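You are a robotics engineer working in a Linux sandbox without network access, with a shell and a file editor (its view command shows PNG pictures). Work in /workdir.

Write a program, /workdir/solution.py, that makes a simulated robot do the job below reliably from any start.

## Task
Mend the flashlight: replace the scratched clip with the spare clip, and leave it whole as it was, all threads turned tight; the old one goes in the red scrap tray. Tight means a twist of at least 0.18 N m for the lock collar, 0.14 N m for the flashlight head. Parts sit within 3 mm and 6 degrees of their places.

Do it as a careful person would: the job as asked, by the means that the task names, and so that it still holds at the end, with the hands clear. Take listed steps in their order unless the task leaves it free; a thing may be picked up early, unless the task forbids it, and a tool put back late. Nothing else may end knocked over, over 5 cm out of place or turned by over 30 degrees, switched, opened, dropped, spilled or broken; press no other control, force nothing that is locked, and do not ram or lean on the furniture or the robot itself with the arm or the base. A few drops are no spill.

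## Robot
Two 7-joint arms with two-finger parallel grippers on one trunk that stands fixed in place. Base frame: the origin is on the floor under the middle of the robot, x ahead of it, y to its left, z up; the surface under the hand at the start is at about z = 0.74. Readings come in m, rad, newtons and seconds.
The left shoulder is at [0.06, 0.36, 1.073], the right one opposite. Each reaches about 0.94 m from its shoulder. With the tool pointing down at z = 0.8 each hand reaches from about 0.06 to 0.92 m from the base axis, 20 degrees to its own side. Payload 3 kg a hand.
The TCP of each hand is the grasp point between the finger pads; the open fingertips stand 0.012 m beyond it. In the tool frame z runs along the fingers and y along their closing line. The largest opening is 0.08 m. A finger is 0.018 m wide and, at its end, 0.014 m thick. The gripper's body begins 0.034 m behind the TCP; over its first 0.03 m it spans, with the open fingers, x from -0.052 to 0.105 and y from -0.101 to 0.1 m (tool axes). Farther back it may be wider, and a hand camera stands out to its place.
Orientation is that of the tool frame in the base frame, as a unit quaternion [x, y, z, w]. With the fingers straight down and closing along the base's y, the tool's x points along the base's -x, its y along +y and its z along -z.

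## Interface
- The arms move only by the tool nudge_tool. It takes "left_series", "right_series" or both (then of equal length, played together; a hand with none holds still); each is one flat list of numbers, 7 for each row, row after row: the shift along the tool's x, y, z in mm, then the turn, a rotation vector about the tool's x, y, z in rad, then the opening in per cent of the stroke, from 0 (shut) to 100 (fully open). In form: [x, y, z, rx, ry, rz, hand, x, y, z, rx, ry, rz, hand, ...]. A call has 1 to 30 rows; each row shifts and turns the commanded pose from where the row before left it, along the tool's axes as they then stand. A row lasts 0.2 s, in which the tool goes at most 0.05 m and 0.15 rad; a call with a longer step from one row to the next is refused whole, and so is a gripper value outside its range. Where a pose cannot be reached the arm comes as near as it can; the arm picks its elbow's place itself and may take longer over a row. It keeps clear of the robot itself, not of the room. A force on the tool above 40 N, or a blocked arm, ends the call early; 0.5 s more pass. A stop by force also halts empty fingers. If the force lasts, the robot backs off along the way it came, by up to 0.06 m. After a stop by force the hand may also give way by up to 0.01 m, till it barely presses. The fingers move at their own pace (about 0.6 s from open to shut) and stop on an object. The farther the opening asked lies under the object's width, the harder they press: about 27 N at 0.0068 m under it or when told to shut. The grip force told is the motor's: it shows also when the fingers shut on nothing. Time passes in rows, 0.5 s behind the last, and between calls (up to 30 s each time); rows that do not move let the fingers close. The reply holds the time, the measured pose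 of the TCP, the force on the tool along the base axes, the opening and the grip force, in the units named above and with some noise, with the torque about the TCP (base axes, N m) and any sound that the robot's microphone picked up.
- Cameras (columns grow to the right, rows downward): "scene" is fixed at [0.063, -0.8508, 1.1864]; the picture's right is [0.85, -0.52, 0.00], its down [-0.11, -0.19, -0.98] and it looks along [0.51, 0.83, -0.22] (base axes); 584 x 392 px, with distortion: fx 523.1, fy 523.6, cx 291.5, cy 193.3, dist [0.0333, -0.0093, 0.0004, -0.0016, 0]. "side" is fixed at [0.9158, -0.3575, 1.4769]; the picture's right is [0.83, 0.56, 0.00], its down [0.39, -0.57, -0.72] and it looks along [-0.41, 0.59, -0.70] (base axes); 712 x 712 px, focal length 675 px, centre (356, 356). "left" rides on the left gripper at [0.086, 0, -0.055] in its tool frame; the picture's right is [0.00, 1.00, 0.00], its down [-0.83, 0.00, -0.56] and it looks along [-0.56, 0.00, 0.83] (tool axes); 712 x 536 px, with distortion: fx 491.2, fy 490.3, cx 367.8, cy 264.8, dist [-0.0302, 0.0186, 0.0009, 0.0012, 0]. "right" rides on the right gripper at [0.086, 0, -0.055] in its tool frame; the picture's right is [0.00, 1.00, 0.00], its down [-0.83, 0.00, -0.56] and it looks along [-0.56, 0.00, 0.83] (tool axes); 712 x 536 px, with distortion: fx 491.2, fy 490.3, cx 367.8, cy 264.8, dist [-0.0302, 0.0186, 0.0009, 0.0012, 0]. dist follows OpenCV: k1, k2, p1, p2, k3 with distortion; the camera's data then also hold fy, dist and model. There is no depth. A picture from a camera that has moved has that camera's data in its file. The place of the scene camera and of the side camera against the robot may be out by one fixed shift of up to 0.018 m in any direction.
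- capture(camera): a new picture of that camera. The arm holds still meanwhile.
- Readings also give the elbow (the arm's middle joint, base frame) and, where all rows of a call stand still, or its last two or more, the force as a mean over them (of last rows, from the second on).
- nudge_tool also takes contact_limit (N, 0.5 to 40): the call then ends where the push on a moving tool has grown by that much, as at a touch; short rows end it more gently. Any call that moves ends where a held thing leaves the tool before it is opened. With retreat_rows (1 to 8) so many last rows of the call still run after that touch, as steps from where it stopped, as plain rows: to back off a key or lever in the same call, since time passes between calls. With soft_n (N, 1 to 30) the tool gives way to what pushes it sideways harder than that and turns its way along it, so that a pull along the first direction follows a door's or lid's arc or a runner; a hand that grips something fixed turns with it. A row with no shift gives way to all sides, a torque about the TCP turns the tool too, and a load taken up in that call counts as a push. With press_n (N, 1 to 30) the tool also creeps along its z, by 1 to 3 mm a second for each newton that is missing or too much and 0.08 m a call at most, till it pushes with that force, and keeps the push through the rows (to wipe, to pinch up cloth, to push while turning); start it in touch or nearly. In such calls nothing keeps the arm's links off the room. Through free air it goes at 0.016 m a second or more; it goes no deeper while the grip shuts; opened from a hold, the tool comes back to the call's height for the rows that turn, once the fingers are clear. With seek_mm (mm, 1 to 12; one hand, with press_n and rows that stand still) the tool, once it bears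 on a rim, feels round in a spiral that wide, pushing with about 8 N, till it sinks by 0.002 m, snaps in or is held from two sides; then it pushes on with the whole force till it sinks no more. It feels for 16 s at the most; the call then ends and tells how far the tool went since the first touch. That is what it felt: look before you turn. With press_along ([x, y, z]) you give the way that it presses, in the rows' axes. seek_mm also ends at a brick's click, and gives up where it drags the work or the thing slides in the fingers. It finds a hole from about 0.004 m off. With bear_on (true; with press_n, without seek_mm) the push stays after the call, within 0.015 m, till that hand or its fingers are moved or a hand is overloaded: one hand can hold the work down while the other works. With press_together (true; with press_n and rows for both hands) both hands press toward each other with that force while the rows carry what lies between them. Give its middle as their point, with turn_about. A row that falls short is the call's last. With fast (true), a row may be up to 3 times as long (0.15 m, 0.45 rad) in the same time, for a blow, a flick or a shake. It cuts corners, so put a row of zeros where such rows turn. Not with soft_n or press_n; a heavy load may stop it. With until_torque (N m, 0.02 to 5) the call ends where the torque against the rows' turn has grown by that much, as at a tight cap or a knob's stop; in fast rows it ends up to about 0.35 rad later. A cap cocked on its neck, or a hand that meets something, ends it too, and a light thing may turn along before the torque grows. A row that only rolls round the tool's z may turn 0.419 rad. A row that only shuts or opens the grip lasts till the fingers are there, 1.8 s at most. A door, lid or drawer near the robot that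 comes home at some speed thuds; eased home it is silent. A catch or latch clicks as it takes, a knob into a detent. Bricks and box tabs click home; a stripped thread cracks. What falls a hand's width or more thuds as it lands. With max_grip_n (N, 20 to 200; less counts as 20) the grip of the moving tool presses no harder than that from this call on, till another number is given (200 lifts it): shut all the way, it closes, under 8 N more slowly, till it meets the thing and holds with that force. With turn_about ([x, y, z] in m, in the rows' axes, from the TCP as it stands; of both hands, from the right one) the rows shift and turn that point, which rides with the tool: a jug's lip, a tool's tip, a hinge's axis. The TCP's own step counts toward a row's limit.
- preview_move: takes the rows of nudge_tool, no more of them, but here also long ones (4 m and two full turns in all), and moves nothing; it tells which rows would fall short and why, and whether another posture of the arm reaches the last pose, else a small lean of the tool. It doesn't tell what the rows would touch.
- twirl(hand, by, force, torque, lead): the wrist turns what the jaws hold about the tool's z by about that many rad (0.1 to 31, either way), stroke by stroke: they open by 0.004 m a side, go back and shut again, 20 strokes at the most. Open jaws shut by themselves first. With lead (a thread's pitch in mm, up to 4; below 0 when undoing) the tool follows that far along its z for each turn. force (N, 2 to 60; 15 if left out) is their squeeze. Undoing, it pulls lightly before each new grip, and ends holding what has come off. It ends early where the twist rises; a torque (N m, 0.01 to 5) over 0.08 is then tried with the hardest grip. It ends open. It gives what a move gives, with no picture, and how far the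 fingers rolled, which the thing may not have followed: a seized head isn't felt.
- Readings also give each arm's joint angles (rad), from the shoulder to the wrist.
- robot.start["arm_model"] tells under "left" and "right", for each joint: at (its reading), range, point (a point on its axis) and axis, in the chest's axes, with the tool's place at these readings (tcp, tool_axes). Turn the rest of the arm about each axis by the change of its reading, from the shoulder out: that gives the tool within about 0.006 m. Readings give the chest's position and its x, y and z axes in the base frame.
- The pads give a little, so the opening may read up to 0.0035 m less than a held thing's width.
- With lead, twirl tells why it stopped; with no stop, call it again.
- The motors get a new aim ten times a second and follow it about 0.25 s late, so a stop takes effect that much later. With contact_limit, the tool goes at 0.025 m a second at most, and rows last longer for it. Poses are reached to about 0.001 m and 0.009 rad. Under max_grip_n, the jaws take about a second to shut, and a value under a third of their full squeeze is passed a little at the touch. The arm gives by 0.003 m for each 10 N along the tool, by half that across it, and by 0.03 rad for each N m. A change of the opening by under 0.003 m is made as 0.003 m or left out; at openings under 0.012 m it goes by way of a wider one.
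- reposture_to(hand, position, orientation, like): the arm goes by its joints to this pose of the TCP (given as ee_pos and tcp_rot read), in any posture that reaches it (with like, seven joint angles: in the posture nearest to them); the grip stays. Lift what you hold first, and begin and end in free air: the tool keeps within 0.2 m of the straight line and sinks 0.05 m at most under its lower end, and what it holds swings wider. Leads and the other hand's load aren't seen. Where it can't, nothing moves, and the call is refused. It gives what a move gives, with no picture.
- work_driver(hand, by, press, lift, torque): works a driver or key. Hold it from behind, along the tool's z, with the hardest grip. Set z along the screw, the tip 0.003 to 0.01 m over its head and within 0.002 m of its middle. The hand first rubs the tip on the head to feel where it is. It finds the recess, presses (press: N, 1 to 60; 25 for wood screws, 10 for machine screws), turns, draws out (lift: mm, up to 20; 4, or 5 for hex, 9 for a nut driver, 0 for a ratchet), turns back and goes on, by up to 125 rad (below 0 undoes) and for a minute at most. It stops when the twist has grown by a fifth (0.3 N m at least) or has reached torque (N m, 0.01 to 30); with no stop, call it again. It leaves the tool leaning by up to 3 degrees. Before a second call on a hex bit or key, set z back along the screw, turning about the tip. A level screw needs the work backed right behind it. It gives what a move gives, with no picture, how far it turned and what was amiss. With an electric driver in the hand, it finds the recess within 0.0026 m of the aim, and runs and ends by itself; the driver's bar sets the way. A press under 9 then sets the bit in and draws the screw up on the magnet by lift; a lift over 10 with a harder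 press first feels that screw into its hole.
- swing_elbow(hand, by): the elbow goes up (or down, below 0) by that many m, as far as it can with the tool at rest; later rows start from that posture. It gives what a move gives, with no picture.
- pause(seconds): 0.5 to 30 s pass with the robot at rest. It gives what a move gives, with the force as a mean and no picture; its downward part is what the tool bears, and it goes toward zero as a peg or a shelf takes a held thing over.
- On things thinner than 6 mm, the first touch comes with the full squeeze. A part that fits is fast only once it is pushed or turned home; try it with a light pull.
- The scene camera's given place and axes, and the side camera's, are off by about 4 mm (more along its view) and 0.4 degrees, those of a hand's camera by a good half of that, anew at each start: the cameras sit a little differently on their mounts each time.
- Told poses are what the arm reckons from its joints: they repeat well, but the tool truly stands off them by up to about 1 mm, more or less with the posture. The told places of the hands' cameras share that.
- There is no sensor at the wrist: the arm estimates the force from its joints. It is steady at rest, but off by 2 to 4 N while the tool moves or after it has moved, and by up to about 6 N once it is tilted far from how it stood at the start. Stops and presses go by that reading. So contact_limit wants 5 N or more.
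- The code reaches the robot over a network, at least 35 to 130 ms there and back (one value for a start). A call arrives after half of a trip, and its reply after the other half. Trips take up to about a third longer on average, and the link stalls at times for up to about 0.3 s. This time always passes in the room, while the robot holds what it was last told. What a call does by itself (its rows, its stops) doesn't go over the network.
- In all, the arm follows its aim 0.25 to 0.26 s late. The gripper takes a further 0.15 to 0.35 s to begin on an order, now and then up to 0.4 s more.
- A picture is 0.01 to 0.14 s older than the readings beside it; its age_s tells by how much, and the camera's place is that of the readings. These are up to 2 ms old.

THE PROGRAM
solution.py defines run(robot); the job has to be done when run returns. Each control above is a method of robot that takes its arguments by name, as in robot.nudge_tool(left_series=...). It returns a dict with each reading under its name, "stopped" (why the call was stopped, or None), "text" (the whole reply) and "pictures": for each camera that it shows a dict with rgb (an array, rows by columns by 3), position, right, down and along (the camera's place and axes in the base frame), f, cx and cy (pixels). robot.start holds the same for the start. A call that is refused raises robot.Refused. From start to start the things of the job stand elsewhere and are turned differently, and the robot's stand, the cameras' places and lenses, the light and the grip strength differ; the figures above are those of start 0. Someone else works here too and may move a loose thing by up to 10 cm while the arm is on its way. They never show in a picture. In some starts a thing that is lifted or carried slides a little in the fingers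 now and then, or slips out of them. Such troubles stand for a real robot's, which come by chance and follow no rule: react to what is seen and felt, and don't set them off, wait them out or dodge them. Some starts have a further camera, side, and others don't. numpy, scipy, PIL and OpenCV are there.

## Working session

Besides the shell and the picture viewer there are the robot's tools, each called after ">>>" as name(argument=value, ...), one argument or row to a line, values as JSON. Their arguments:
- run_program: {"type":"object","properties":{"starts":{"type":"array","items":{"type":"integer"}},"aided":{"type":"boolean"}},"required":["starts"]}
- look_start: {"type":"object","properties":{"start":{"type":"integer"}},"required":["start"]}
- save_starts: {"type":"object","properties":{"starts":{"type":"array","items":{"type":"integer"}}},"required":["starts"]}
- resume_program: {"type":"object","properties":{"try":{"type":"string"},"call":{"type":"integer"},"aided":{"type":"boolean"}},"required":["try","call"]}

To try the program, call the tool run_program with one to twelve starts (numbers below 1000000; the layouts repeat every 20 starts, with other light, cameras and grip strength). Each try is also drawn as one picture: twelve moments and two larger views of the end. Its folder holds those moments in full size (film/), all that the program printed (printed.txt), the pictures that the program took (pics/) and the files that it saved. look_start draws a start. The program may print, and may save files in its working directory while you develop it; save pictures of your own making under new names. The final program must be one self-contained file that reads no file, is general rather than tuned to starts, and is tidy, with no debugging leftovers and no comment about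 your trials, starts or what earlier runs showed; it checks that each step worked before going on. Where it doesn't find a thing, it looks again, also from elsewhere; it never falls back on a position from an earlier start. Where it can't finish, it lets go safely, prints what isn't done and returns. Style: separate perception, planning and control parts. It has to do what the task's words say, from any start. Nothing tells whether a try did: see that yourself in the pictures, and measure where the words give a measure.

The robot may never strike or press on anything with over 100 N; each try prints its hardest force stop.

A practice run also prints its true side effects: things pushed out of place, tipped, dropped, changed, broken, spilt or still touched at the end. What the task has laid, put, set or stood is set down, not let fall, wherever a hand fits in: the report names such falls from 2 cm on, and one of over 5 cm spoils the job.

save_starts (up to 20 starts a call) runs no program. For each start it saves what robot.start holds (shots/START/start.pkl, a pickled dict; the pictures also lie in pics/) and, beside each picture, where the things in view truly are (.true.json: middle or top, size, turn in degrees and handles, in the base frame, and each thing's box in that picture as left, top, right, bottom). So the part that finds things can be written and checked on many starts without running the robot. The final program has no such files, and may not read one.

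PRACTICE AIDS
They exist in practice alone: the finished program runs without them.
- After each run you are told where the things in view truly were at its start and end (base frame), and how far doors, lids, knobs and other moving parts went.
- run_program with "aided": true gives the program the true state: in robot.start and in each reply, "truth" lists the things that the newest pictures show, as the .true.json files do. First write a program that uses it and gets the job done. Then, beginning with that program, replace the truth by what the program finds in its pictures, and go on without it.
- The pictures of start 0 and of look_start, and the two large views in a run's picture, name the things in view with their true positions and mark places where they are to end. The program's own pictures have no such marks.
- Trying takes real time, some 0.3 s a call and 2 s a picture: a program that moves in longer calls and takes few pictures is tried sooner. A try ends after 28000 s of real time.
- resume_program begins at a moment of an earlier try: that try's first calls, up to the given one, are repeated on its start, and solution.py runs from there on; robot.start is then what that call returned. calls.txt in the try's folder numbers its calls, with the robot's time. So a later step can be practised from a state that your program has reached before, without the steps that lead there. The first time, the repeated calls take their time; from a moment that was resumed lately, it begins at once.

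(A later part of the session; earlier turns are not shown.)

```bash
cd /workdir && cat src/70_job.py
```

```text
# ======================================================================================
# Control: the job
# ======================================================================================

MOST_TROUBLES = 8
MOST_ACTIONS = 24
STROKE_ROLLS = (-2.4, 0.74)
TIGHT_TWIST = 0.3
LEAST_TWIST = 0.22
NECK_AIMS = ((0, 0), (0.0012, 0), (-0.0012, 0), (0, 0.001), (0, -0.001))
FIRST_STATIONS = ((0, 0.57, 0.04), (0, 0.57, 0.35), (1, 0.57, -0.3), (1, 0.38, -0.1), (0, 0.38, 0.25))
SURVEY_STATIONS = ((-0.09, -0.03, 0), (-0.07, -0.2, 0), (-0.07, 0.12, 0), (-0.2, -0.03, 0),
                   (0, -0.16, 60), (0, 0.1, -60))


class Job:
    """Carries the parts about, checking each step and trying it again where it failed."""

    def __init__(self, robot):
        self.scene = Scene()
        self.arms = [Arm(robot, "left"), Arm(robot, "right")]
        self.arm = self.held = self.grasp = None
        self.sidestep = 0.0  # turns close looks, so that what failed is seen from elsewhere

    # ---- Moving and looking ----

    def travel(self, target):
        if self.scene.fixture is None:
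            waypoints = [raised(self.arm.tool, max(1.05 - self.arm.tool[2, 3], 0)), target]
        else:
            points = hand_points(self.arm.gap, self.held, self.grasp)
            waypoints = route(self.arm, target, points, surroundings(self.scene))
        self.arm.go(*waypoints, speed=0.12 if self.held else 0.2)

    def stand_aside(self):
        self.travel(tool_pose((0.4, 0.42 * self.arm.handedness, 1.12)))

    def use(self, arm):
        if arm is not self.arm:
            self.stand_aside()
            self.arm = arm
        if self.scene.fixture is not None and not arm.calibrated:
            self.calibrate()

    def look(self):
        view = self.arm.look()
        if self.held:
            self.held.where = view.tool @ inverse(self.grasp)
        return view

    def look_down_on(self, point, yaw, height=0.055, lean=0.0):
        roll = np.clip(wrist_roll(self.arm, tool_pose(point, yaw)), WRIST_RANGE[0] + 0.1, WRIST_RANGE[1] - 0.1)
        tool = tool_pose(point + height * UP, yaw_for_roll(self.arm, point, roll), lean)
        self.travel(viewpoint(self.arm, tool, point, surroundings(self.scene)))
        return self.look()

    def look_round(self, rise=0.0):
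        """Pictures of the flashlight from four sides."""
        summit = self.scene.summit()
        return [self.look_down_on(summit, yaw_for_roll(self.arm, summit, roll), height + rise)
                for roll, height in ((1.2, 0.07), (0, 0.035), (-1.2, 0.07), (-2.4, 0.035))]

    def overviews(self):
        """Pictures of the bench from high up, from one place after another."""
        for x, y, yaw in SURVEY_STATIONS:
            point = np.r_[self.scene.axis + (x, y), BENCH]
            yield self.look_down_on(point, np.radians(yaw), 0.375, -0.25)

    def find_flashlight(self):
        self.arm = self.arms[1]
        for index, x, y in FIRST_STATIONS:
            self.use(self.arms[index])
            self.travel(tool_pose((x, y, 1.12), 0, -0.25))
            view = self.look()
            fixture = find_fixture(view)
            if fixture is not None:
                self.scene.fixture = fixture
                self.scene.set_axis(fixture[:, 3])
                self.scene.update(view)
                self.arms.sort(key=lambda arm: distance(arm.shoulder, fixture[:3, 3]))
                self.use(self.arms[0])
                return
        raise Trouble("the flashlight was not found")

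    def calibrate(self):
        """Look at the flashlight from all round, to learn how the camera sits on the hand."""
        arm, scene = self.arm, self.scene
        for rise in (0.0, 0.02, 0.04):
            views = self.look_round(rise)
            crown, crown_pose = scene.crown()
            change, fixture, crown_pose, support = calibrate(views, scene.fixture, crown, crown_pose)
            if support > 0.65:
                arm.mount = arm.mount @ change
                for view in views:
                    view.camera = view.camera @ change
                scene.fixture = fixture
                scene.set_axis(crown_pose[:, 3])
                arm.calibrated = any(other.calibrated for other in self.arms)
                if not arm.calibrated and scene.measure_whole(views):
                    scene.note_homes()
                    arm.calibrated = True
                if arm.calibrated:
                    return
        raise Trouble("the flashlight could not be measured")

    def survey(self, *wanted):
        """Look over the bench from high up, from further places until all that is wanted is seen."""
        missing = set(wanted)
        for view in self.overviews():
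            missing -= set(self.scene.update(view))
            if not missing:
                return
        for part in missing - {TRAY}:
            self.lose(part)
        raise Trouble("the tray is not seen")

    def lose(self, part):
        part.place = "lost"
        raise Trouble(f"the {part.name} is not seen where it should be")

    def inspect(self, part, yaw):
        """Measure a part from close by, where it is believed to be."""
        scene = self.scene
        if part.place == "flashlight":
            if not scene.measure_seated(self.look_down_on(scene.summit(), yaw), part):
                self.lose(part)
            return
        summit = apply(part.where, part.body.points)[:, 2].max()
        for turn in (0, 0, 0.9, 0, -1.8, 0):
            view = self.look_down_on(np.array([*part.where[:2, 3], summit]), yaw + turn + self.sidestep)
            if not scene.find_part(view, part):
                self.lose(part)
            if part.place != "peg" or scene.measure_leg(view):
                return
            yaw = part_yaw(part.where)
        raise Trouble("the leg of the spare clip is not seen")

    def look_closely(self, part, point):
        """Whether a lost part lies near a point; seen from two sides, where the barrel is not in the way."""
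        reachable = [arm for arm in (self.arm, *self.arms) if distance(arm.shoulder[:2], point[:2]) < 0.86]
        if not reachable:
            return False
        self.use(reachable[0])
        roll = wrist_roll(self.arm, tool_pose(point, heading(self.scene.axis - point[:2])))
        yaws = [yaw_for_roll(self.arm, point, np.clip(roll, -2.2, 0.6) + self.sidestep + turn)
                for turn in (-0.75, 0.75)]
        return self.scene.find_fallen([self.look_down_on(point, yaw, 0.075) for yaw in yaws], part, point)

    def search(self, part):
        """Find a lost part: in the tray, on the barrel, on the peg, or wherever something looks like it."""
        scene = self.scene
        if part is scene.old and self.tray_is_filled():
            part.place, part.where = "tray", scene.tray @ resting(part.body, part.rests[0][0], TRAY_FLOOR - BENCH)
            return
        neck = np.r_[scene.axis, NECK_TOP]
        if scene.find_on_barrel(self.look_down_on(neck, part.home_yaw, 0.08), part):
            return
        tried = []
        for view in self.overviews():
            scene.update(view)
            if part is scene.spare and scene.find_on_peg(view):
                part.place = "peg"
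                return
            for point in [*scene.suspects(view, part)[:3], neck]:
                if all(distance(point, other) > 0.015 for other in tried):
                    tried.append(point)
                    if self.look_closely(part, point):
                        return
        raise Trouble(f"the {part.name} is nowhere to be seen")

    # ---- Taking ----

    def holds(self, part):
        return abs(self.arm.gap - part.width) < 0.004 and "left the tool" not in (self.arm.reading["stopped"] or "")

    def close_on(self, part, grasp, **options):
        """Come down round a part and shut the fingers on it; returns the grasp as it turned out."""
        arm, target = self.arm, part.where @ grasp
        arm.opening = part.width + 2 * FINGER_ROOM
        self.travel(raised(target, HOVER))
        if arm.lower(arm.tool[2, 3] - target[2, 3] - 0.003):
            raise Trouble(f"the fingers met something on their way to the {part.name}")
        for rise in (0, 0.0007, 0.0014, 0.0021):
            if rise:  # the fingertips caught on the wider ring underneath
                arm.set_fingers(part.width + 2 * FINGER_ROOM)
                arm.go(raised(target, rise + 0.003))
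            arm.go(raised(target, rise))
            arm.set_fingers(0, **options)
            if arm.gap < part.width + 0.0015:
                break
        if not self.holds(part):
            raise Trouble(f"the fingers did not close on the {part.name}")
        in_hand = inverse(arm.tool) @ part.where
        return inverse(shifted(in_hand, (0, -in_hand[1, 3], 0)))

    def take(self, part, goal):
        scene = self.scene
        self.survey(*([part] if part.place in ("peg", "bench") else []), *([TRAY] if goal == "tray" else []))
        if part is scene.top and part.place == "flashlight":
            return self.unscrew()
        for _ in range(3):
            arms = sorted(self.arms, key=lambda arm: arm is not self.arm)
            pick = plan_pick(arms, scene, part, goal)
            if pick is None:
                return self.shove(part, arms)
            arm, grasp = pick
            self.use(arm)
            if part.place == "astray":
                break
            expected = part.where
            self.inspect(part, part_yaw(expected) if part.place == "peg" else tool_yaw(expected @ grasp))
            if distance(part.where[:3, 3], expected[:3, 3]) < 0.01 and turn_between(part.where, expected) < 0.15:
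                break
        else:
            raise Trouble(f"the {part.name} keeps changing its place")
        grasp = self.close_on(part, grasp, max_grip_n=200)
        if part.place == "flashlight" and not self.comes_off(part):
            part.tips += 0.0005
            raise Trouble(f"the barrel rises with the {part.name}")
        clear = {"flashlight": NECK_TOP, "peg": PEG_SEAT + 0.007}.get(part.place, part.where[2, 3]) + 0.012
        self.held, self.grasp, part.place = part, grasp, "hand"
        arm.lift(clear - (arm.tool @ inverse(grasp))[2, 3])

    def shove(self, part, arms):
        """Push a part that lies too awkwardly to be taken; it has to be looked for afterwards."""
        if part.place not in ("bench", "astray"):
            raise Trouble(f"no hand can take the {part.name}")
        arm, start, end = plan_shove(arms, self.scene, part)
        self.use(arm)
        arm.set_fingers(0)
        self.travel(raised(start, HOVER))
        if arm.lower(arm.tool[2, 3] - start[2, 3]):
            raise Trouble(f"the fingers met something beside the {part.name}")
        arm.follow(path_between(arm, arm.tool, end, 0.005, 0.1), contact_limit=2 * TOUCH)
        part.place = "lost"
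        arm.retreat()
        arm.set_fingers(part.width + 2 * FINGER_ROOM)

    def comes_off(self, part):
        """Lift a part a little; if the loose barrel rises with it, set both down again."""
        before = self.look()
        self.arm.lift(0.008, speed=0.02)
        free = self.scene.barrel_stayed(before, self.look(), part)
        if not free:
            self.arm.lift(-0.008, speed=0.02)
        return free

    # ---- Putting ----

    def check_load(self):
        """Make sure that the part is still held, and see how it now sits in the fingers."""
        part = self.held
        if not self.holds(part):
            raise Trouble(f"the {part.name} slipped out")
        view = self.look()
        grasp, support = fit_grasp(view, part.details, self.grasp)
        if support > GOOD_FIT:
            self.grasp = grasp
            part.where = view.tool @ inverse(grasp)
        return view

    def set_down(self, where, short):
        """Lower the held part toward its place; tells whether it got there, or no more than short above."""
        arm, part, target = self.arm, self.held, where @ self.grasp
        touched = arm.lower(arm.tool[2, 3] - target[2, 3] + 0.006, creep=0.012)
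        if not self.holds(part):
            raise Trouble(f"the {part.name} slipped out")
        if not touched and tilt(where) < 0.1:
            raise Trouble(f"nothing bears the {part.name}")
        return arm.tool[2, 3] - target[2, 3] < short

    def let_go(self, place):
        arm, part = self.arm, self.held
        part.where, part.place = arm.tool @ inverse(self.grasp), place
        self.held = None
        arm.set_fingers(arm.gap + 2 * FINGER_ROOM)
        arm.lift(HOVER, speed=0.08)

    def choose_place(self, goal, options):
        where, _ = best_place(self.arm, self.scene, self.held, self.grasp, goal, options)
        if where is None:
            self.arm.missed += [place @ self.grasp for place, _ in options if goal == "flashlight"]
            raise Trouble(f"the hand finds no way to put the {self.held.name} on the {goal}")
        return where

    def hover_over(self, where, height):
        """Carry the held part over a place; returns a picture from there, or None if the part shifted."""
        grasp = self.grasp
        self.travel(raised(where @ grasp, height))
        view = self.check_load()
        return view if turn_between(grasp, self.grasp) < 0.08 else None

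    def put_on_bench(self, part):
        """A part that cannot be set down level will topple, and has to be looked for afterwards."""
        taken = []
        for _ in range(5):
            where = self.choose_place("bench", bench_places(self.scene, part, self.grasp, taken))
            view = self.hover_over(where, 0.06)
            if view is None:
                continue
            if is_bare(view, where[:2, 3], 0.028, self.scene.covers(), least_seen=0):
                self.travel(raised(where @ self.grasp, 0.04))
                if not self.set_down(where, short=0.006):
                    raise Trouble(f"the {part.name} met something above the bench")
                return self.let_go("bench" if tilt(where) < 0.1 else "lost")
            taken.append(where[:2, 3])
        raise Trouble("there is no free place on the bench")

    def put_in_tray(self, part):
        scene = self.scene
        for _ in range(5):
            expected = scene.tray
            where = self.choose_place("tray", tray_places(scene, part, self.grasp))
            view = self.hover_over(where, 0.09)
            if view is None:
                continue
            if not scene.find_tray(view):
                self.survey(TRAY)
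            elif distance(scene.tray[:2, 3], expected[:2, 3]) < 0.004:
                self.travel(raised(where @ self.grasp, 0.05))
                if not self.set_down(where, short=0.012):
                    raise Trouble(f"the {part.name} met something above the tray's floor")
                self.let_go("tray")
                return self.check_tray()
        raise Trouble("the tray keeps changing its place")

    def tray_is_filled(self):
        scene = self.scene
        views = (view for view in self.overviews() if TRAY in scene.update(view))
        return any(lies_in_tray(view, scene.tray, scene.covers()) for view in islice(views, 3))

    def check_tray(self):
        if not self.tray_is_filled():
            self.lose(self.scene.old)

    def put_on_flashlight(self, part):
        arm, scene = self.arm, self.scene
        where = self.choose_place("flashlight", flashlight_places(scene, part, self.grasp))
        hover = raised(where @ self.grasp, NECK_TOP - part.seat + 0.065)
        aside = -0.025 * np.sign(hover[:3, 1] @ (hover[:3, 3] - arm.shoulder)) * hover[:3, 1]
        self.travel(shifted(hover, aside))
        if not scene.measure_axis(self.check_load()):
            raise Trouble("the neck of the barrel is not seen")
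        where[:2, 3] = scene.axis
        self.thread_on(part, self.choose_place("flashlight", [(where, 0.0)]))
        yaw = tool_yaw(arm.tool)
        self.let_go("flashlight")
        self.inspect(part, yaw)

    def thread_on(self, part, seat):
        """Lower the held part over the neck; where it catches on the rim, aim a little to the side."""
        arm, over = self.arm, raised(seat, NECK_TOP - part.seat)
        arm.go(raised(over @ self.grasp, 0.065), raised(over @ self.grasp, 0.03), speed=0.08)
        if arm.lower(0.021):
            raise Trouble(f"the {part.name} met something above the neck")
        for offset in NECK_AIMS:
            self.check_load()
            aim = shifted(over @ self.grasp, rotation_about(tool_yaw(arm.tool) * UP) @ (*offset, 0))
            arm.line_up(aim)
            if self.set_down(raised(seat, THREAD_LENGTH if part is self.scene.top else 0), short=0.0025):
                return
            arm.lift(aim[2, 3] + 0.009 - arm.tool[2, 3])
        raise Trouble(f"the {part.name} does not go over the neck")

    # ---- The thread ----

    def grip_top(self, undo, **options):
        """Take the top with the wrist wound up for a stroke."""
        top = self.scene.top
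        roll = STROKE_ROLLS[(self.arm.handedness > 0) != undo]
        yaw = yaw_for_roll(self.arm, self.scene.axis, roll)
        self.inspect(top, yaw)
        self.close_on(top, tool_pose((top.tips + FINGERTIP) * UP, yaw - part_yaw(top.where)), **options)

    def regrip(self, angle, **options):
        """Let go of the top, roll the wrist by angle and take it again."""
        arm, top = self.arm, self.scene.top
        arm.set_fingers(top.width + 2 * FINGER_ROOM)
        if arm.roll(angle):
            raise Trouble("the wrist was stopped")
        arm.set_fingers(0, **options)
        if not self.holds(top):
            raise Trouble("the fingers did not close on the top")

    def unscrew(self):
        self.use(self.arms[0])
        arm, scene, top = self.arm, self.scene, self.scene.top
        self.grip_top(True, max_grip_n=200)
        for stroke in range(1, 17):
            if arm.roll(-np.pi, -THREAD_PITCH / 2):
                raise Trouble("the top does not turn")
            top.where = upright(scene.axis, top.seat + THREAD_LENGTH, tool_yaw(arm.tool))
            grasp = tool_pose((arm.tool[2, 3] - top.where[2, 3]) * UP)
            if stroke * THREAD_PITCH / 2 > THREAD_LENGTH * 1.1 and self.comes_off(top):
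                self.held, self.grasp, top.place = top, grasp, "hand"
                arm.lift(0.012)
                return
            self.regrip(np.pi)
        raise Trouble("the top does not come off")

    def steady_twist(self):
        before = self.arm.twist
        self.arm.play([STILL])
        return (before + self.arm.twist) / 2

    def try_twist(self):
        """Creep on with the full grip, then let go: the twist that the top bore.

        The reading's zero wanders as the arm moves, so only its drop on letting go is trusted.
        """
        arm = self.arm
        slack = arm.twist
        arm.set_fingers(0, max_grip_n=200)
        for _ in range(8):
            arm.roll(0.012)
            if arm.twist - slack > TIGHT_TWIST + 0.08:
                break
        loaded = self.steady_twist()
        arm.set_fingers(self.scene.top.width + 2 * FINGER_ROOM)
        return loaded - self.steady_twist()

    def tighten(self):
        """Tells whether the top is at the end of its thread and has borne the full twist there."""
        self.arm.set_fingers(self.scene.top.width + 2 * FINGER_ROOM)
        twists = [self.try_twist()]
        while len(twists) < 12 and np.mean(twists[-2:]) > 0.1:
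            twists.append(self.try_twist())
            if len(twists) >= 3 and np.mean(twists[-3:]) > TIGHT_TWIST:
                return True
        return len(twists) == 12 and np.mean(twists[-6:]) > LEAST_TWIST

    def screw_on(self):
        """Tells whether the top got tight."""
        self.use(self.arms[0])
        arm, top = self.arm, self.scene.top
        self.grip_top(False, max_grip_n=22)
        for _ in range(14):
            start = tool_yaw(arm.tool)
            if arm.roll(np.pi, THREAD_PITCH / 2, until_torque=0.25) and self.tighten():
                arm.lift(HOVER)
                top.where = top.seated(self.scene.axis)
                return True
            self.regrip(-((start - tool_yaw(arm.tool) + 0.5) % (2 * np.pi) - 0.5), max_grip_n=22)
        arm.set_fingers(top.width + 2 * FINGER_ROOM)
        arm.lift(HOVER)
        return False

    # ---- Whole steps ----

    def arrived(self, part, goal):
        if part.place != goal or goal != "flashlight" or part is self.scene.top:
            return part.place == goal
        return abs(part.where[2, 3] - part.seat) < 0.002 and abs(part.askew - THREAD_DRAG) < np.radians(2.5)

    def back_off(self):
        """After a step that failed: note a part that is gone, and rise clear."""
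        arm = self.arm
        if self.held and not self.holds(self.held):
            self.held.where = arm.tool @ inverse(self.grasp)
            self.held.place, self.held = "lost", None
        if not self.held:
            arm.set_fingers(min(max(arm.gap, 0.042) + 2 * FINGER_ROOM, 0.06))
        if arm.tool[2, 3] < 1.0:
            arm.retreat()

    def put(self, part, goal):
        """Put the held part at its goal or, if this grasp does not allow that, on the bench."""
        scene = self.scene
        where, _ = best_place(self.arm, scene, part, self.grasp, goal, PLACES[goal](scene, part, self.grasp))
        if where is None or goal == "bench":
            self.put_on_bench(part)
        elif goal == "tray":
            self.put_in_tray(part)
        else:
            self.put_on_flashlight(part)

    def move(self, part, goal):
        """Do whatever brings a part nearer to its goal, until it is there."""
        troubles, troubled = 0, False
        for _ in range(MOST_ACTIONS):
            if self.arrived(part, goal):
                return
            self.sidestep = (0.0, 0.4, -0.4)[troubles % 3]
            try:
                if part.place == "lost":
                    self.search(part)
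                elif part.place != "hand":
                    self.take(part, goal)
                else:
                    if troubled:
                        self.survey()
                    self.put(part, goal)
                troubled = False
            except Trouble as trouble:
                troubles, troubled = troubles + 1, True
                if troubles == MOST_TROUBLES:
                    raise
                print(f"Trying again: {trouble}.")
                self.back_off()
                if part.place == "astray":
                    part.place = "lost"
        raise Trouble(f"the {part.name} could not be put on the {goal}")

    def is_closed(self):
        """Measure the flashlight from all round; tells whether the top is all the way down."""
        scene = self.scene
        if not any(scene.measure_whole(self.look_round(rise)) for rise in (0.0, 0.02, 0.04)):
            raise Trouble("the flashlight does not look as it should")
        return scene.top.where[2, 3] < scene.top.seat + THREAD_LENGTH / 2

    def close_up(self):
        """Screw the top tight; if its thread does not take, set it on anew."""
        for _ in range(4):
            try:
                if self.screw_on() and self.is_closed():
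                    return
                self.move(self.scene.top, "bench")
            except Trouble as trouble:
                print(f"Trying again: {trouble}.")
                self.back_off()
            self.move(self.scene.top, "flashlight")
        raise Trouble("the flashlight does not close")

    def check_headings(self):
        for part in (self.scene.spare, self.scene.lanyard):
            if abs(part.askew) > np.radians(6):
                raise Trouble(f"tightening has turned the {part.name} by {np.degrees(part.askew):.0f} degrees")

    def give_up(self):
        """Set down whatever is held, and take the hand away."""
        self.back_off()
        try:
            if self.held:
                self.survey()
                self.put_on_bench(self.held)
            self.stand_aside()
        except Trouble:
            if self.held:
                self.arm.lower(self.arm.tool[2, 3] - BENCH)
                self.held = None
            self.back_off()

    def steps(self):
        scene = self.scene
        return [
            ("find the flashlight", self.find_flashlight),
            ("take off the top", lambda: self.move(scene.top, "bench")),
            ("take off the lanyard ring", lambda: self.move(scene.lanyard, "bench")),
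            ("take off the grip ring", lambda: self.move(scene.grip, "bench")),
            ("lay the scratched clip in the tray", lambda: self.move(scene.old, "tray")),
            ("fit the spare clip", lambda: self.move(scene.spare, "flashlight")),
            ("put back the grip ring", lambda: self.move(scene.grip, "flashlight")),
            ("put back the lanyard ring", lambda: self.move(scene.lanyard, "flashlight")),
            ("put back the top", lambda: self.move(scene.top, "flashlight")),
            ("screw the top tight", self.close_up),
            ("see that the scratched clip is still in the tray", self.check_tray),
            ("see that clip and lanyard eye point as they did", self.check_headings),
        ]


def run(robot):
    job = Job(robot)
    steps = job.steps()
    for index, (_, step) in enumerate(steps):
        try:
            step()
        except (Trouble, robot.Refused) as trouble:
            job.give_up()
            print(f"Stopped: {trouble}. Not done: {'; '.join(name for name, _ in steps[index:])}.")
            return
    print("The flashlight is mended.")
```

```bash
cd /workdir && cat src/45_scene.py && cat src/20_models.py
```

```text
# ======================================================================================
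# Perception: the state of the bench
# ======================================================================================

FALLING_RANGE = 0.32  # farther from the barrel, a look-alike is somebody else's thing


def resting(shape, rotation, height):
    """Pose in which a turned shape rests on a level surface, centred over the origin."""
    points = shape.faces.reshape(-1, 3) @ rotation.T
    middle = (points.min(0) + points.max(0)) / 2
    return pose((-middle[0], -middle[1], height - points[:, 2].min()), rotation)


class Scene:
    """What is known of the things on the bench."""

    def __init__(self):
        self.top = Part(
            "top", look=BEZEL, body=TOP, details=(BEZEL_RIM, HEAD, TOP),
            rests=[(LEVEL, BEZEL), (ON_ITS_SIDE, COLLAR), (UPSIDE_DOWN, COLLAR_FACE)],
            width=0.040, seat=BENCH + 0.123, tips=0.0207)
        self.lanyard = Part(
            "lanyard ring", look=LANYARD, body=LANYARD, details=(LANYARD,), rests=[(LEVEL, LANYARD)],
            width=0.033, seat=BENCH + 0.117, tips=0.0004,
            yaws=(90, 62, 118, -90, -62, -118))
        self.grip = Part(
            "grip ring", look=GRIP, body=GRIP, details=(GRIP,), rests=[(LEVEL, GRIP)],
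            width=0.042, seat=BENCH + 0.109, tips=0.0)
        self.old = Part(
            "scratched clip", look=OLD_CLIP, body=CLIP, details=(OLD_CLIP, CLIP),
            rests=[(rest, OLD_CLIP) for rest in CLIP_RESTS],
            width=0.034, seat=BENCH + 0.105, tips=-0.0075, yaws=(0, 15, -15), leans=(20, 30))
        self.spare = Part(
            "spare clip", look=SPARE_CLIP, body=CLIP, details=(SPARE_CLIP, CLIP),
            rests=[(rest, SPARE_CLIP) for rest in CLIP_RESTS],
            width=0.034, seat=BENCH + 0.105, tips=-0.006,
            yaws=(0, 15, -15, 30, -30, 180, 160, -160), leans=(0, 6, 12, 18, 25, -12, -25),
            place="peg", where=np.eye(4))
        self.parts = [self.top, self.lanyard, self.grip, self.old, self.spare]
        self.fixture = self.axis = self.tray = self.peg = self.card = self.overview = None

    def stack(self, without=None):
        return [part for part in self.parts if part.place == "flashlight" and part is not without]

    def covers(self, wanted=None):
        """What may hide a thing in a picture, as (shape, pose) pairs."""
        covers = [(part.body, part.where) for part in self.parts
                  if part is not wanted and part.place in ("hand", "flashlight")]
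        return covers + [(BARREL, upright(self.axis, BENCH))]

    def covers_on_barrel(self, part):
        """What stands above a seated part."""
        neck = column((12.2, part.height / MM), (12.2, (NECK_TOP - part.seat) / MM))
        above = [(other.body, other.where) for other in self.stack() if other.seat > part.seat]
        return above + [(Shape(None, neck), part.seated(self.axis))]

    def set_axis(self, xy):
        self.axis = np.array(xy[:2])
        for part in self.stack():
            before = part.seated(self.axis) if part.where is None else part.where
            part.where = upright(self.axis, before[2, 3], part_yaw(before))

    def crown(self):
        """The shape uppermost on the barrel, and its pose."""
        if self.top.place == "flashlight":
            return BEZEL, self.top.where
        return BORE, upright(self.axis, NECK_TOP)

    def summit(self):
        crown, where = self.crown()
        return apply(where, (0, 0, crown.points[:, 2].max()))

    def measure_axis(self, view):
        """The barrel has some play in its socket, so its upper end is measured anew each time."""
        held = [(part.body, part.where) for part in self.parts if part.place == "hand"]
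        crown, guess = self.crown()
        where, support = fit_pose([view], [crown], guess, (0.003, 0.003, 0, 0, 0, 0), held, reach=14)
        if support > GOOD_FIT:
            self.set_axis(where[:, 3])
        return support > GOOD_FIT

    def measure_whole(self, views):
        """From pictures all round the closed flashlight: how high the top is, and where eye and clip point."""
        top, clip = self.top, self.stack()[-1]
        where, crowned = fit_pose(views, [BEZEL], top.where, (0.002, 0.002, 0.003, 0, 0, 0))
        if crowned < GOOD_FIT:
            return False
        self.set_axis(where[:, 3])
        guesses = [upright(self.axis, self.lanyard.seat, yaw) for yaw in np.arange(12) * np.pi / 6]
        eye, support = best_heading(views, EYE, guesses, self.covers_on_barrel(self.lanyard))
        if support < 0.4:
            return False
        guess = upright(self.axis, clip.seat, eye) if clip is self.old else clip.where
        facing = max(views, key=lambda view: (self.axis - view.camera[:2, 3]) @ guess[:2, 0])
        leg, support = best_heading([facing], OLD_LEG if clip is self.old else SPARE_LEG, [guess],
                                    self.covers_on_barrel(clip))
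        top.where = upright(self.axis, where[2, 3])
        self.lanyard.where = upright(self.axis, self.lanyard.seat, eye)
        clip.where = upright(self.axis, clip.seat, leg) if support > 0.45 else guess
        return True

    def note_homes(self):
        """The parts are to end the way they sit now."""
        self.lanyard.home_yaw = part_yaw(self.lanyard.where)
        self.old.home_yaw = self.spare.home_yaw = self.grip.home_yaw = part_yaw(self.old.where)
        for part in self.stack():
            part.where = part.seated(self.axis)

    def measure_seated(self, view, part):
        """Measure the uppermost part on the barrel; tells whether it is seen there."""
        if not self.measure_axis(view):
            return False
        if part is self.top:
            return True
        best, most = None, 0.28
        for turn in (0, 0.22, -0.22, 0.44, -0.44):
            where, support = fit_pose([view], part.details, moved(part.where, (0, 0, 0, 0, 0, turn)),
                                      (0.0004, 0.0004, 0.002, 0, 0, 0.1), self.covers_on_barrel(part))
            if support > most + 0.15:
                best, most = where, support
            if most > 0.7 or part.is_round:
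                break
        if best is not None:
            is_down = abs(best[2, 3] - part.seat) <= 0.002
            part.where = upright(best[:, 3], part.seat, part_yaw(best)) if is_down else best
        return best is not None

    def barrel_stayed(self, before, after, held):
        """From pictures before and after a small lift: whether the barrel kept its place."""
        toward = heading(before.camera[:2, 3] - self.axis)
        points = []
        for height in np.arange(BENCH + 0.06, NECK_TOP + 0.003, 0.0005):
            rings = [part for part in self.stack(held) if 0 <= height - part.seat < part.height]
            radius = rings[0].width / 2 if rings else 0.015 if height < self.old.seat else 0.012
            points += [(*(self.axis + radius * direction(toward + turn)), height) for turn in np.arange(-6, 7) / 6]
        covers = [(held.body, held.where)]
        return not went_along(before, after, np.array(points), covers)

    def find_on_bench(self, view, part):
        rests = turned(upright((0, 0), BENCH), 1 if part.is_round else 24)
        expected = upright(part.where[:, 3], BENCH, part_yaw(part.where))
        for where in sightings_of(view, part.look, rests, self.covers(part), expected, 0.42 * (part is self.top)):
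            if part is not self.top or not has_wooden_core(view, where, 0.038):
                part.where = upright(where[:, 3], BENCH, part_yaw(part.where if part.is_round else where))
                return True
        return False

    def find_on_peg(self, view):
        rests = [upright((0, 0), PEG_SEAT)]
        expected = None if self.peg is None else raised(self.peg, PEG_SEAT - BENCH)
        for where in sightings_of(view, SPARE_RING, rests, self.covers(), expected, cores=[PEG_TIP]):
            if has_wooden_core(view, where, 0.007):
                self.peg = upright(where[:, 3], BENCH, 0 if self.peg is None else part_yaw(self.peg))
                self.spare.where = raised(self.peg, PEG_SEAT - BENCH)
                self.measure_leg(view)
                return True
        return False

    def measure_leg(self, view):
        """Which way the spare clip points on its peg; tells whether that is now known exactly.

        The leg is shiny: it stands out well only when seen from the front.
        """
        xy = self.peg[:2, 3]
        facing = heading(xy - view.camera[:2, 3])
        guesses = [upright(xy, PEG_SEAT, facing + turn) for turn in np.radians(range(-70, 71, 20))]
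        yaw, support = best_heading([view], SPARE_LEG, guesses, [(PEG_HEAD, guesses[0])])
        if support > 0.38:
            self.peg, self.spare.where = upright(xy, BENCH, yaw), upright(xy, PEG_SEAT, yaw)
        return support > 0.6 and abs(wrap(yaw - facing)) < 0.6

    def find_part(self, view, part):
        """Look for a loose part anywhere in a picture; tells whether it was found."""
        return self.find_on_peg(view) if part.place == "peg" else self.find_on_bench(view, part)

    def find_on_barrel(self, view, part):
        """Whether a lost part has fallen straight down onto its seat."""
        height = part.seat + (THREAD_LENGTH if part is self.top else 0)
        part.place, part.where = "flashlight", upright(self.axis, height, part_yaw(part.where))
        if not self.measure_seated(view, part):
            part.place = "lost"
        return part.place == "flashlight"

    def suspects(self, view, part):
        """Points on the bench where something looks like a lost part, any way up; the likeliest first."""
        covers = self.covers() + [(other.body, other.where) for other in self.parts
                                  if other.place in ("bench", "tray", "peg")]
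        found = []
        for rotation, shape in part.rests:
            rests = turned(resting(part.body, rotation, BENCH), 18)
            found += [(score, apply(where, shape.points.mean(0)))
                      for where, score in candidates(view, shape, rests, covers)]
        points = []
        for _, point in sorted(found, key=lambda result: -result[0]):
            is_new = all(distance(point, other) > 0.04 for other in points)
            if is_new and distance(point[:2], self.axis) < FALLING_RANGE:
                points.append(point)
        return points

    def find_fallen(self, views, part, near):
        """Whether two pictures show a lost part near a point."""
        where, support = locate(views, part, near)
        lowest = part.underside(where)
        x, y, z = np.abs(apply(inverse(self.fixture) @ where, part.body.points)).T
        in_barrel = (np.hypot(x, y) < 0.009) & (z < NECK_TOP - BENCH - 0.003)
        in_fixture = (np.maximum(x, y) < 0.029) & (z < 0.023)
        if support < GOOD_FIT or lowest < BENCH - 0.005 or np.any(in_barrel | in_fixture):
            return False
        if tilt(where) < 0.1 and lowest < BENCH + 0.002:
            part.place, part.where = "bench", upright(where[:, 3], BENCH, part_yaw(where))
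        else:
            part.place, part.where = "astray", where
        return True

    def find_tray(self, view):
        rests = turned(upright((0, 0), BENCH), 18, np.pi)
        where = next(sightings_of(view, TRAY, rests, self.covers()), None)
        if where is None and self.tray is not None:
            where, support = fit_pose([view], [TRAY], self.tray, ON_A_PLANE, self.covers())
            where = where if support > GOOD_FIT else None
        if where is not None:
            self.tray = where
        return where is not None

    def update(self, view):
        """Take in a picture from high up; returns the loose things that it shows."""
        self.overview = view
        card = find_card(view, self.fixture[:3, 3])
        if card is not None:
            self.card = card
        seen = [part for part in self.parts if part.place in ("peg", "bench") and self.find_part(view, part)]
        return seen + ([TRAY] if self.find_tray(view) else [])
# ======================================================================================
# Shapes of the things (profiles and corners in millimetres)
# ======================================================================================


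def quads(grid):
    corners = [grid[:-1, :-1], grid[:-1, 1:], grid[1:, 1:], grid[1:, :-1]]
    return np.stack(corners, 2).reshape(-1, 4, 3) * MM


def lathe(profile, centre=(0, 0), sides=48):
    """Faces of the solid swept by a list of (radius, height) round a vertical axis."""
    circle = direction(np.linspace(0, 2 * np.pi, sides + 1)).T
    return quads(np.array([[(*(centre + radius * spoke), z) for spoke in circle] for radius, z in profile]))


def tube(inner, outer, height, bevel, centre=(0, 0), sides=48):
    """A ring whose hole is bevelled at both ends."""
    profile = [(outer, 0), (outer, height), (inner + bevel, height), (inner, height - bevel),
               (inner, bevel), (inner + bevel, 0), (outer, 0)]
    return lathe(profile, centre, sides)


def slab(half_x, half_y, heights, corner=0.0):
    """A rectangular block with round corners; with a single height, a flat plate."""
    bend = direction(np.linspace(0, np.pi / 2, 4)).T * corner + (half_x - corner, half_y - corner)
    quarter = np.vstack([np.linspace((half_x, 0), bend[0], 7)[:-1], bend[:-1],
                         np.linspace(bend[-1], (0, half_y), 7)[:-1]])
    half = np.vstack([quarter, [(0, half_y)], quarter[:0:-1] * (-1, 1)])
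    rim = np.vstack([half, -half, half[:1]])
    layers = [(0, heights[0])] + [(1, z) for z in heights] + [(0, heights[-1])]
    return quads(np.array([[(*(scale * point), z) for point in rim] for scale, z in layers]))


def clip_leg(top):
    section = [(-19.3, -4.9), (-19.3, 4.9), (-17.5, 4.9), (-17.5, -4.9), (-19.3, -4.9)]
    return quads(np.array([[(x, y, z) for x, y in section] for z in np.linspace(-56, top, 21)]))


def box(xs, ys, zs):
    return np.array([(x, y, z) for x in xs for y in ys for z in zs], float) * MM


class Shape:
    """Faces of one colour, or of none in particular, with their edges."""

    def __init__(self, colour, *pieces):
        self.colour = colour
        self.faces = np.concatenate(pieces)
        edges = np.stack([self.faces, np.roll(self.faces, 1, axis=1)], 2).reshape(-1, 2, 3)
        _, first = np.unique(edges.mean(1).round(6) + 0.0, axis=0, return_index=True)
        self.edges = edges[first]
        self.points = self.edges.mean(1)


def finger_blocks(gap):
    """Corners, in the tool frame, of the convex blocks that make up both fingers."""
    half = gap / 2 / MM
    for sign in (-1, 1):
        yield box((-10, 10), (sign * (half - 0.3), sign * (half + 17)), (-9, 13))
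        yield np.vstack([box((-12, 12), (sign * (half + 5), sign * (half + 18)), (-6,)),
                         box((-13, 13), (sign * (half + 5), sign * (half + 30)), (-36,))])


def column(*profile):
    """A rough solid of revolution, for what hides or blocks other things."""
    return lathe([(0, profile[0][1]), *profile, (0, profile[-1][1])], sides=24)


BENCH = 0.74
NECK_TOP = BENCH + 0.132
PEG_SEAT = BENCH + 0.076
TRAY_FLOOR = BENCH + 0.004
THREAD_PITCH = 0.001
THREAD_LENGTH = 0.003
THREAD_DRAG = np.radians(1.5)  # how far tightening the top turns the rings under it

FIXTURE = Shape("blue", slab(32, 32, [25.8]), slab(12, 54, [4]))
FIXTURE_TOP = Shape("blue", slab(32, 32, [25.8]))
TRAY = Shape("red", slab(55, 45, [0, 25], 10))
BEZEL = Shape("black", lathe([(0, 33.3), (20.3, 33.3), (20.3, 37.6), (19.9, 38), (0, 38)]))
BEZEL_RIM = Shape(None, lathe([(14.8, 35.4), (14.8, 38), (19.9, 38), (20.3, 37.6), (20.3, 33.6)]))
BORE = Shape("dark", lathe([(0, -0.8), (8.45, -0.8)]))
EYE = Shape("green", tube(3, 6, 6, 0.5, (0, -21.4), 20))
LANYARD = Shape("green", tube(12.6, 17.3, 6, 1), EYE.faces)
GRIP = Shape("orange", tube(12.5, 21.3, 8, 1.2))
OLD_LEG = Shape("pale", clip_leg(-2))
SPARE_LEG = Shape("dark", clip_leg(-2))
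SPARE_RING = Shape("black", tube(12.5, 17.3, 4, 0.4))
OLD_CLIP = Shape("grey", SPARE_RING.faces, clip_leg(4))
SPARE_CLIP = Shape("black", OLD_CLIP.faces)
COLLAR = Shape("grey", column((17.6, 0), (17.6, 11.1)))
COLLAR_FACE = Shape("grey", lathe([(12.4, 0), (17.6, 0)]))

PEG_TIP = Shape(None, column((12.2, 4), (12.2, 7)))
PEG_HEAD = Shape(None, column((17.3, 0), (17.3, 4)), PEG_TIP.faces)
HEAD = Shape(None, column((20, 11.1), (20, 33.6), (20.3, 33.6), (20.3, 38)))
TOP = Shape(None, COLLAR.faces, HEAD.faces)
CLIP = Shape(None, OLD_CLIP.faces)
BARREL = Shape(None, column((15, 26), (15, 105), (12, 105), (12, 132)))
FLASHLIGHT = Shape(None, column((20, 26), (20, 108), (22, 109), (22, 161)), EYE.faces + 0.117 * UP)

LEVEL = np.eye(3)
ON_ITS_SIDE = rotation_about((0, -np.pi / 2, 0))
UPSIDE_DOWN = rotation_about((np.pi, 0, 0))
CLIP_LYING = np.radians(56)
CLIP_RESTS = [rotation_about((0, CLIP_LYING, 0)), LEVEL, UPSIDE_DOWN,
              *(ON_ITS_SIDE @ rotation_about(roll * UP) for roll in np.radians((44, -44, 0)))]


@dataclass(eq=False)
class Part:
    """A piece that the robot handles. Its origin is the middle of its underside."""

    name: str
    look: Shape  # what it is recognised by
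    rests: list  # the ways it can lie after a fall, each with what it is then recognised by
    body: Shape
    details: tuple  # the shapes whose outlines tell its pose from close by
    width: float
    seat: float  # height of its origin on the flashlight
    tips: float  # how far the fingertips stay above its origin
    yaws: tuple = ()  # headings of the hand that can take it; none for a round part
    leans: tuple = (0, 10)
    place: str = "flashlight"  # or peg, bench, tray, hand, lost, or astray: found, but not lying properly
    where: np.ndarray = None
    home_yaw: float = 0.0

    @property
    def is_round(self):
        return not self.yaws

    @property
    def height(self):
        return self.body.points[:, 2].max()

    @property
    def askew(self):
        return 0.0 if self.is_round else wrap(part_yaw(self.where) - self.home_yaw)

    def underside(self, where):
        return apply(where, self.body.points)[:, 2].min()

    def seated(self, xy):
        return upright(xy, self.seat, self.home_yaw)
```

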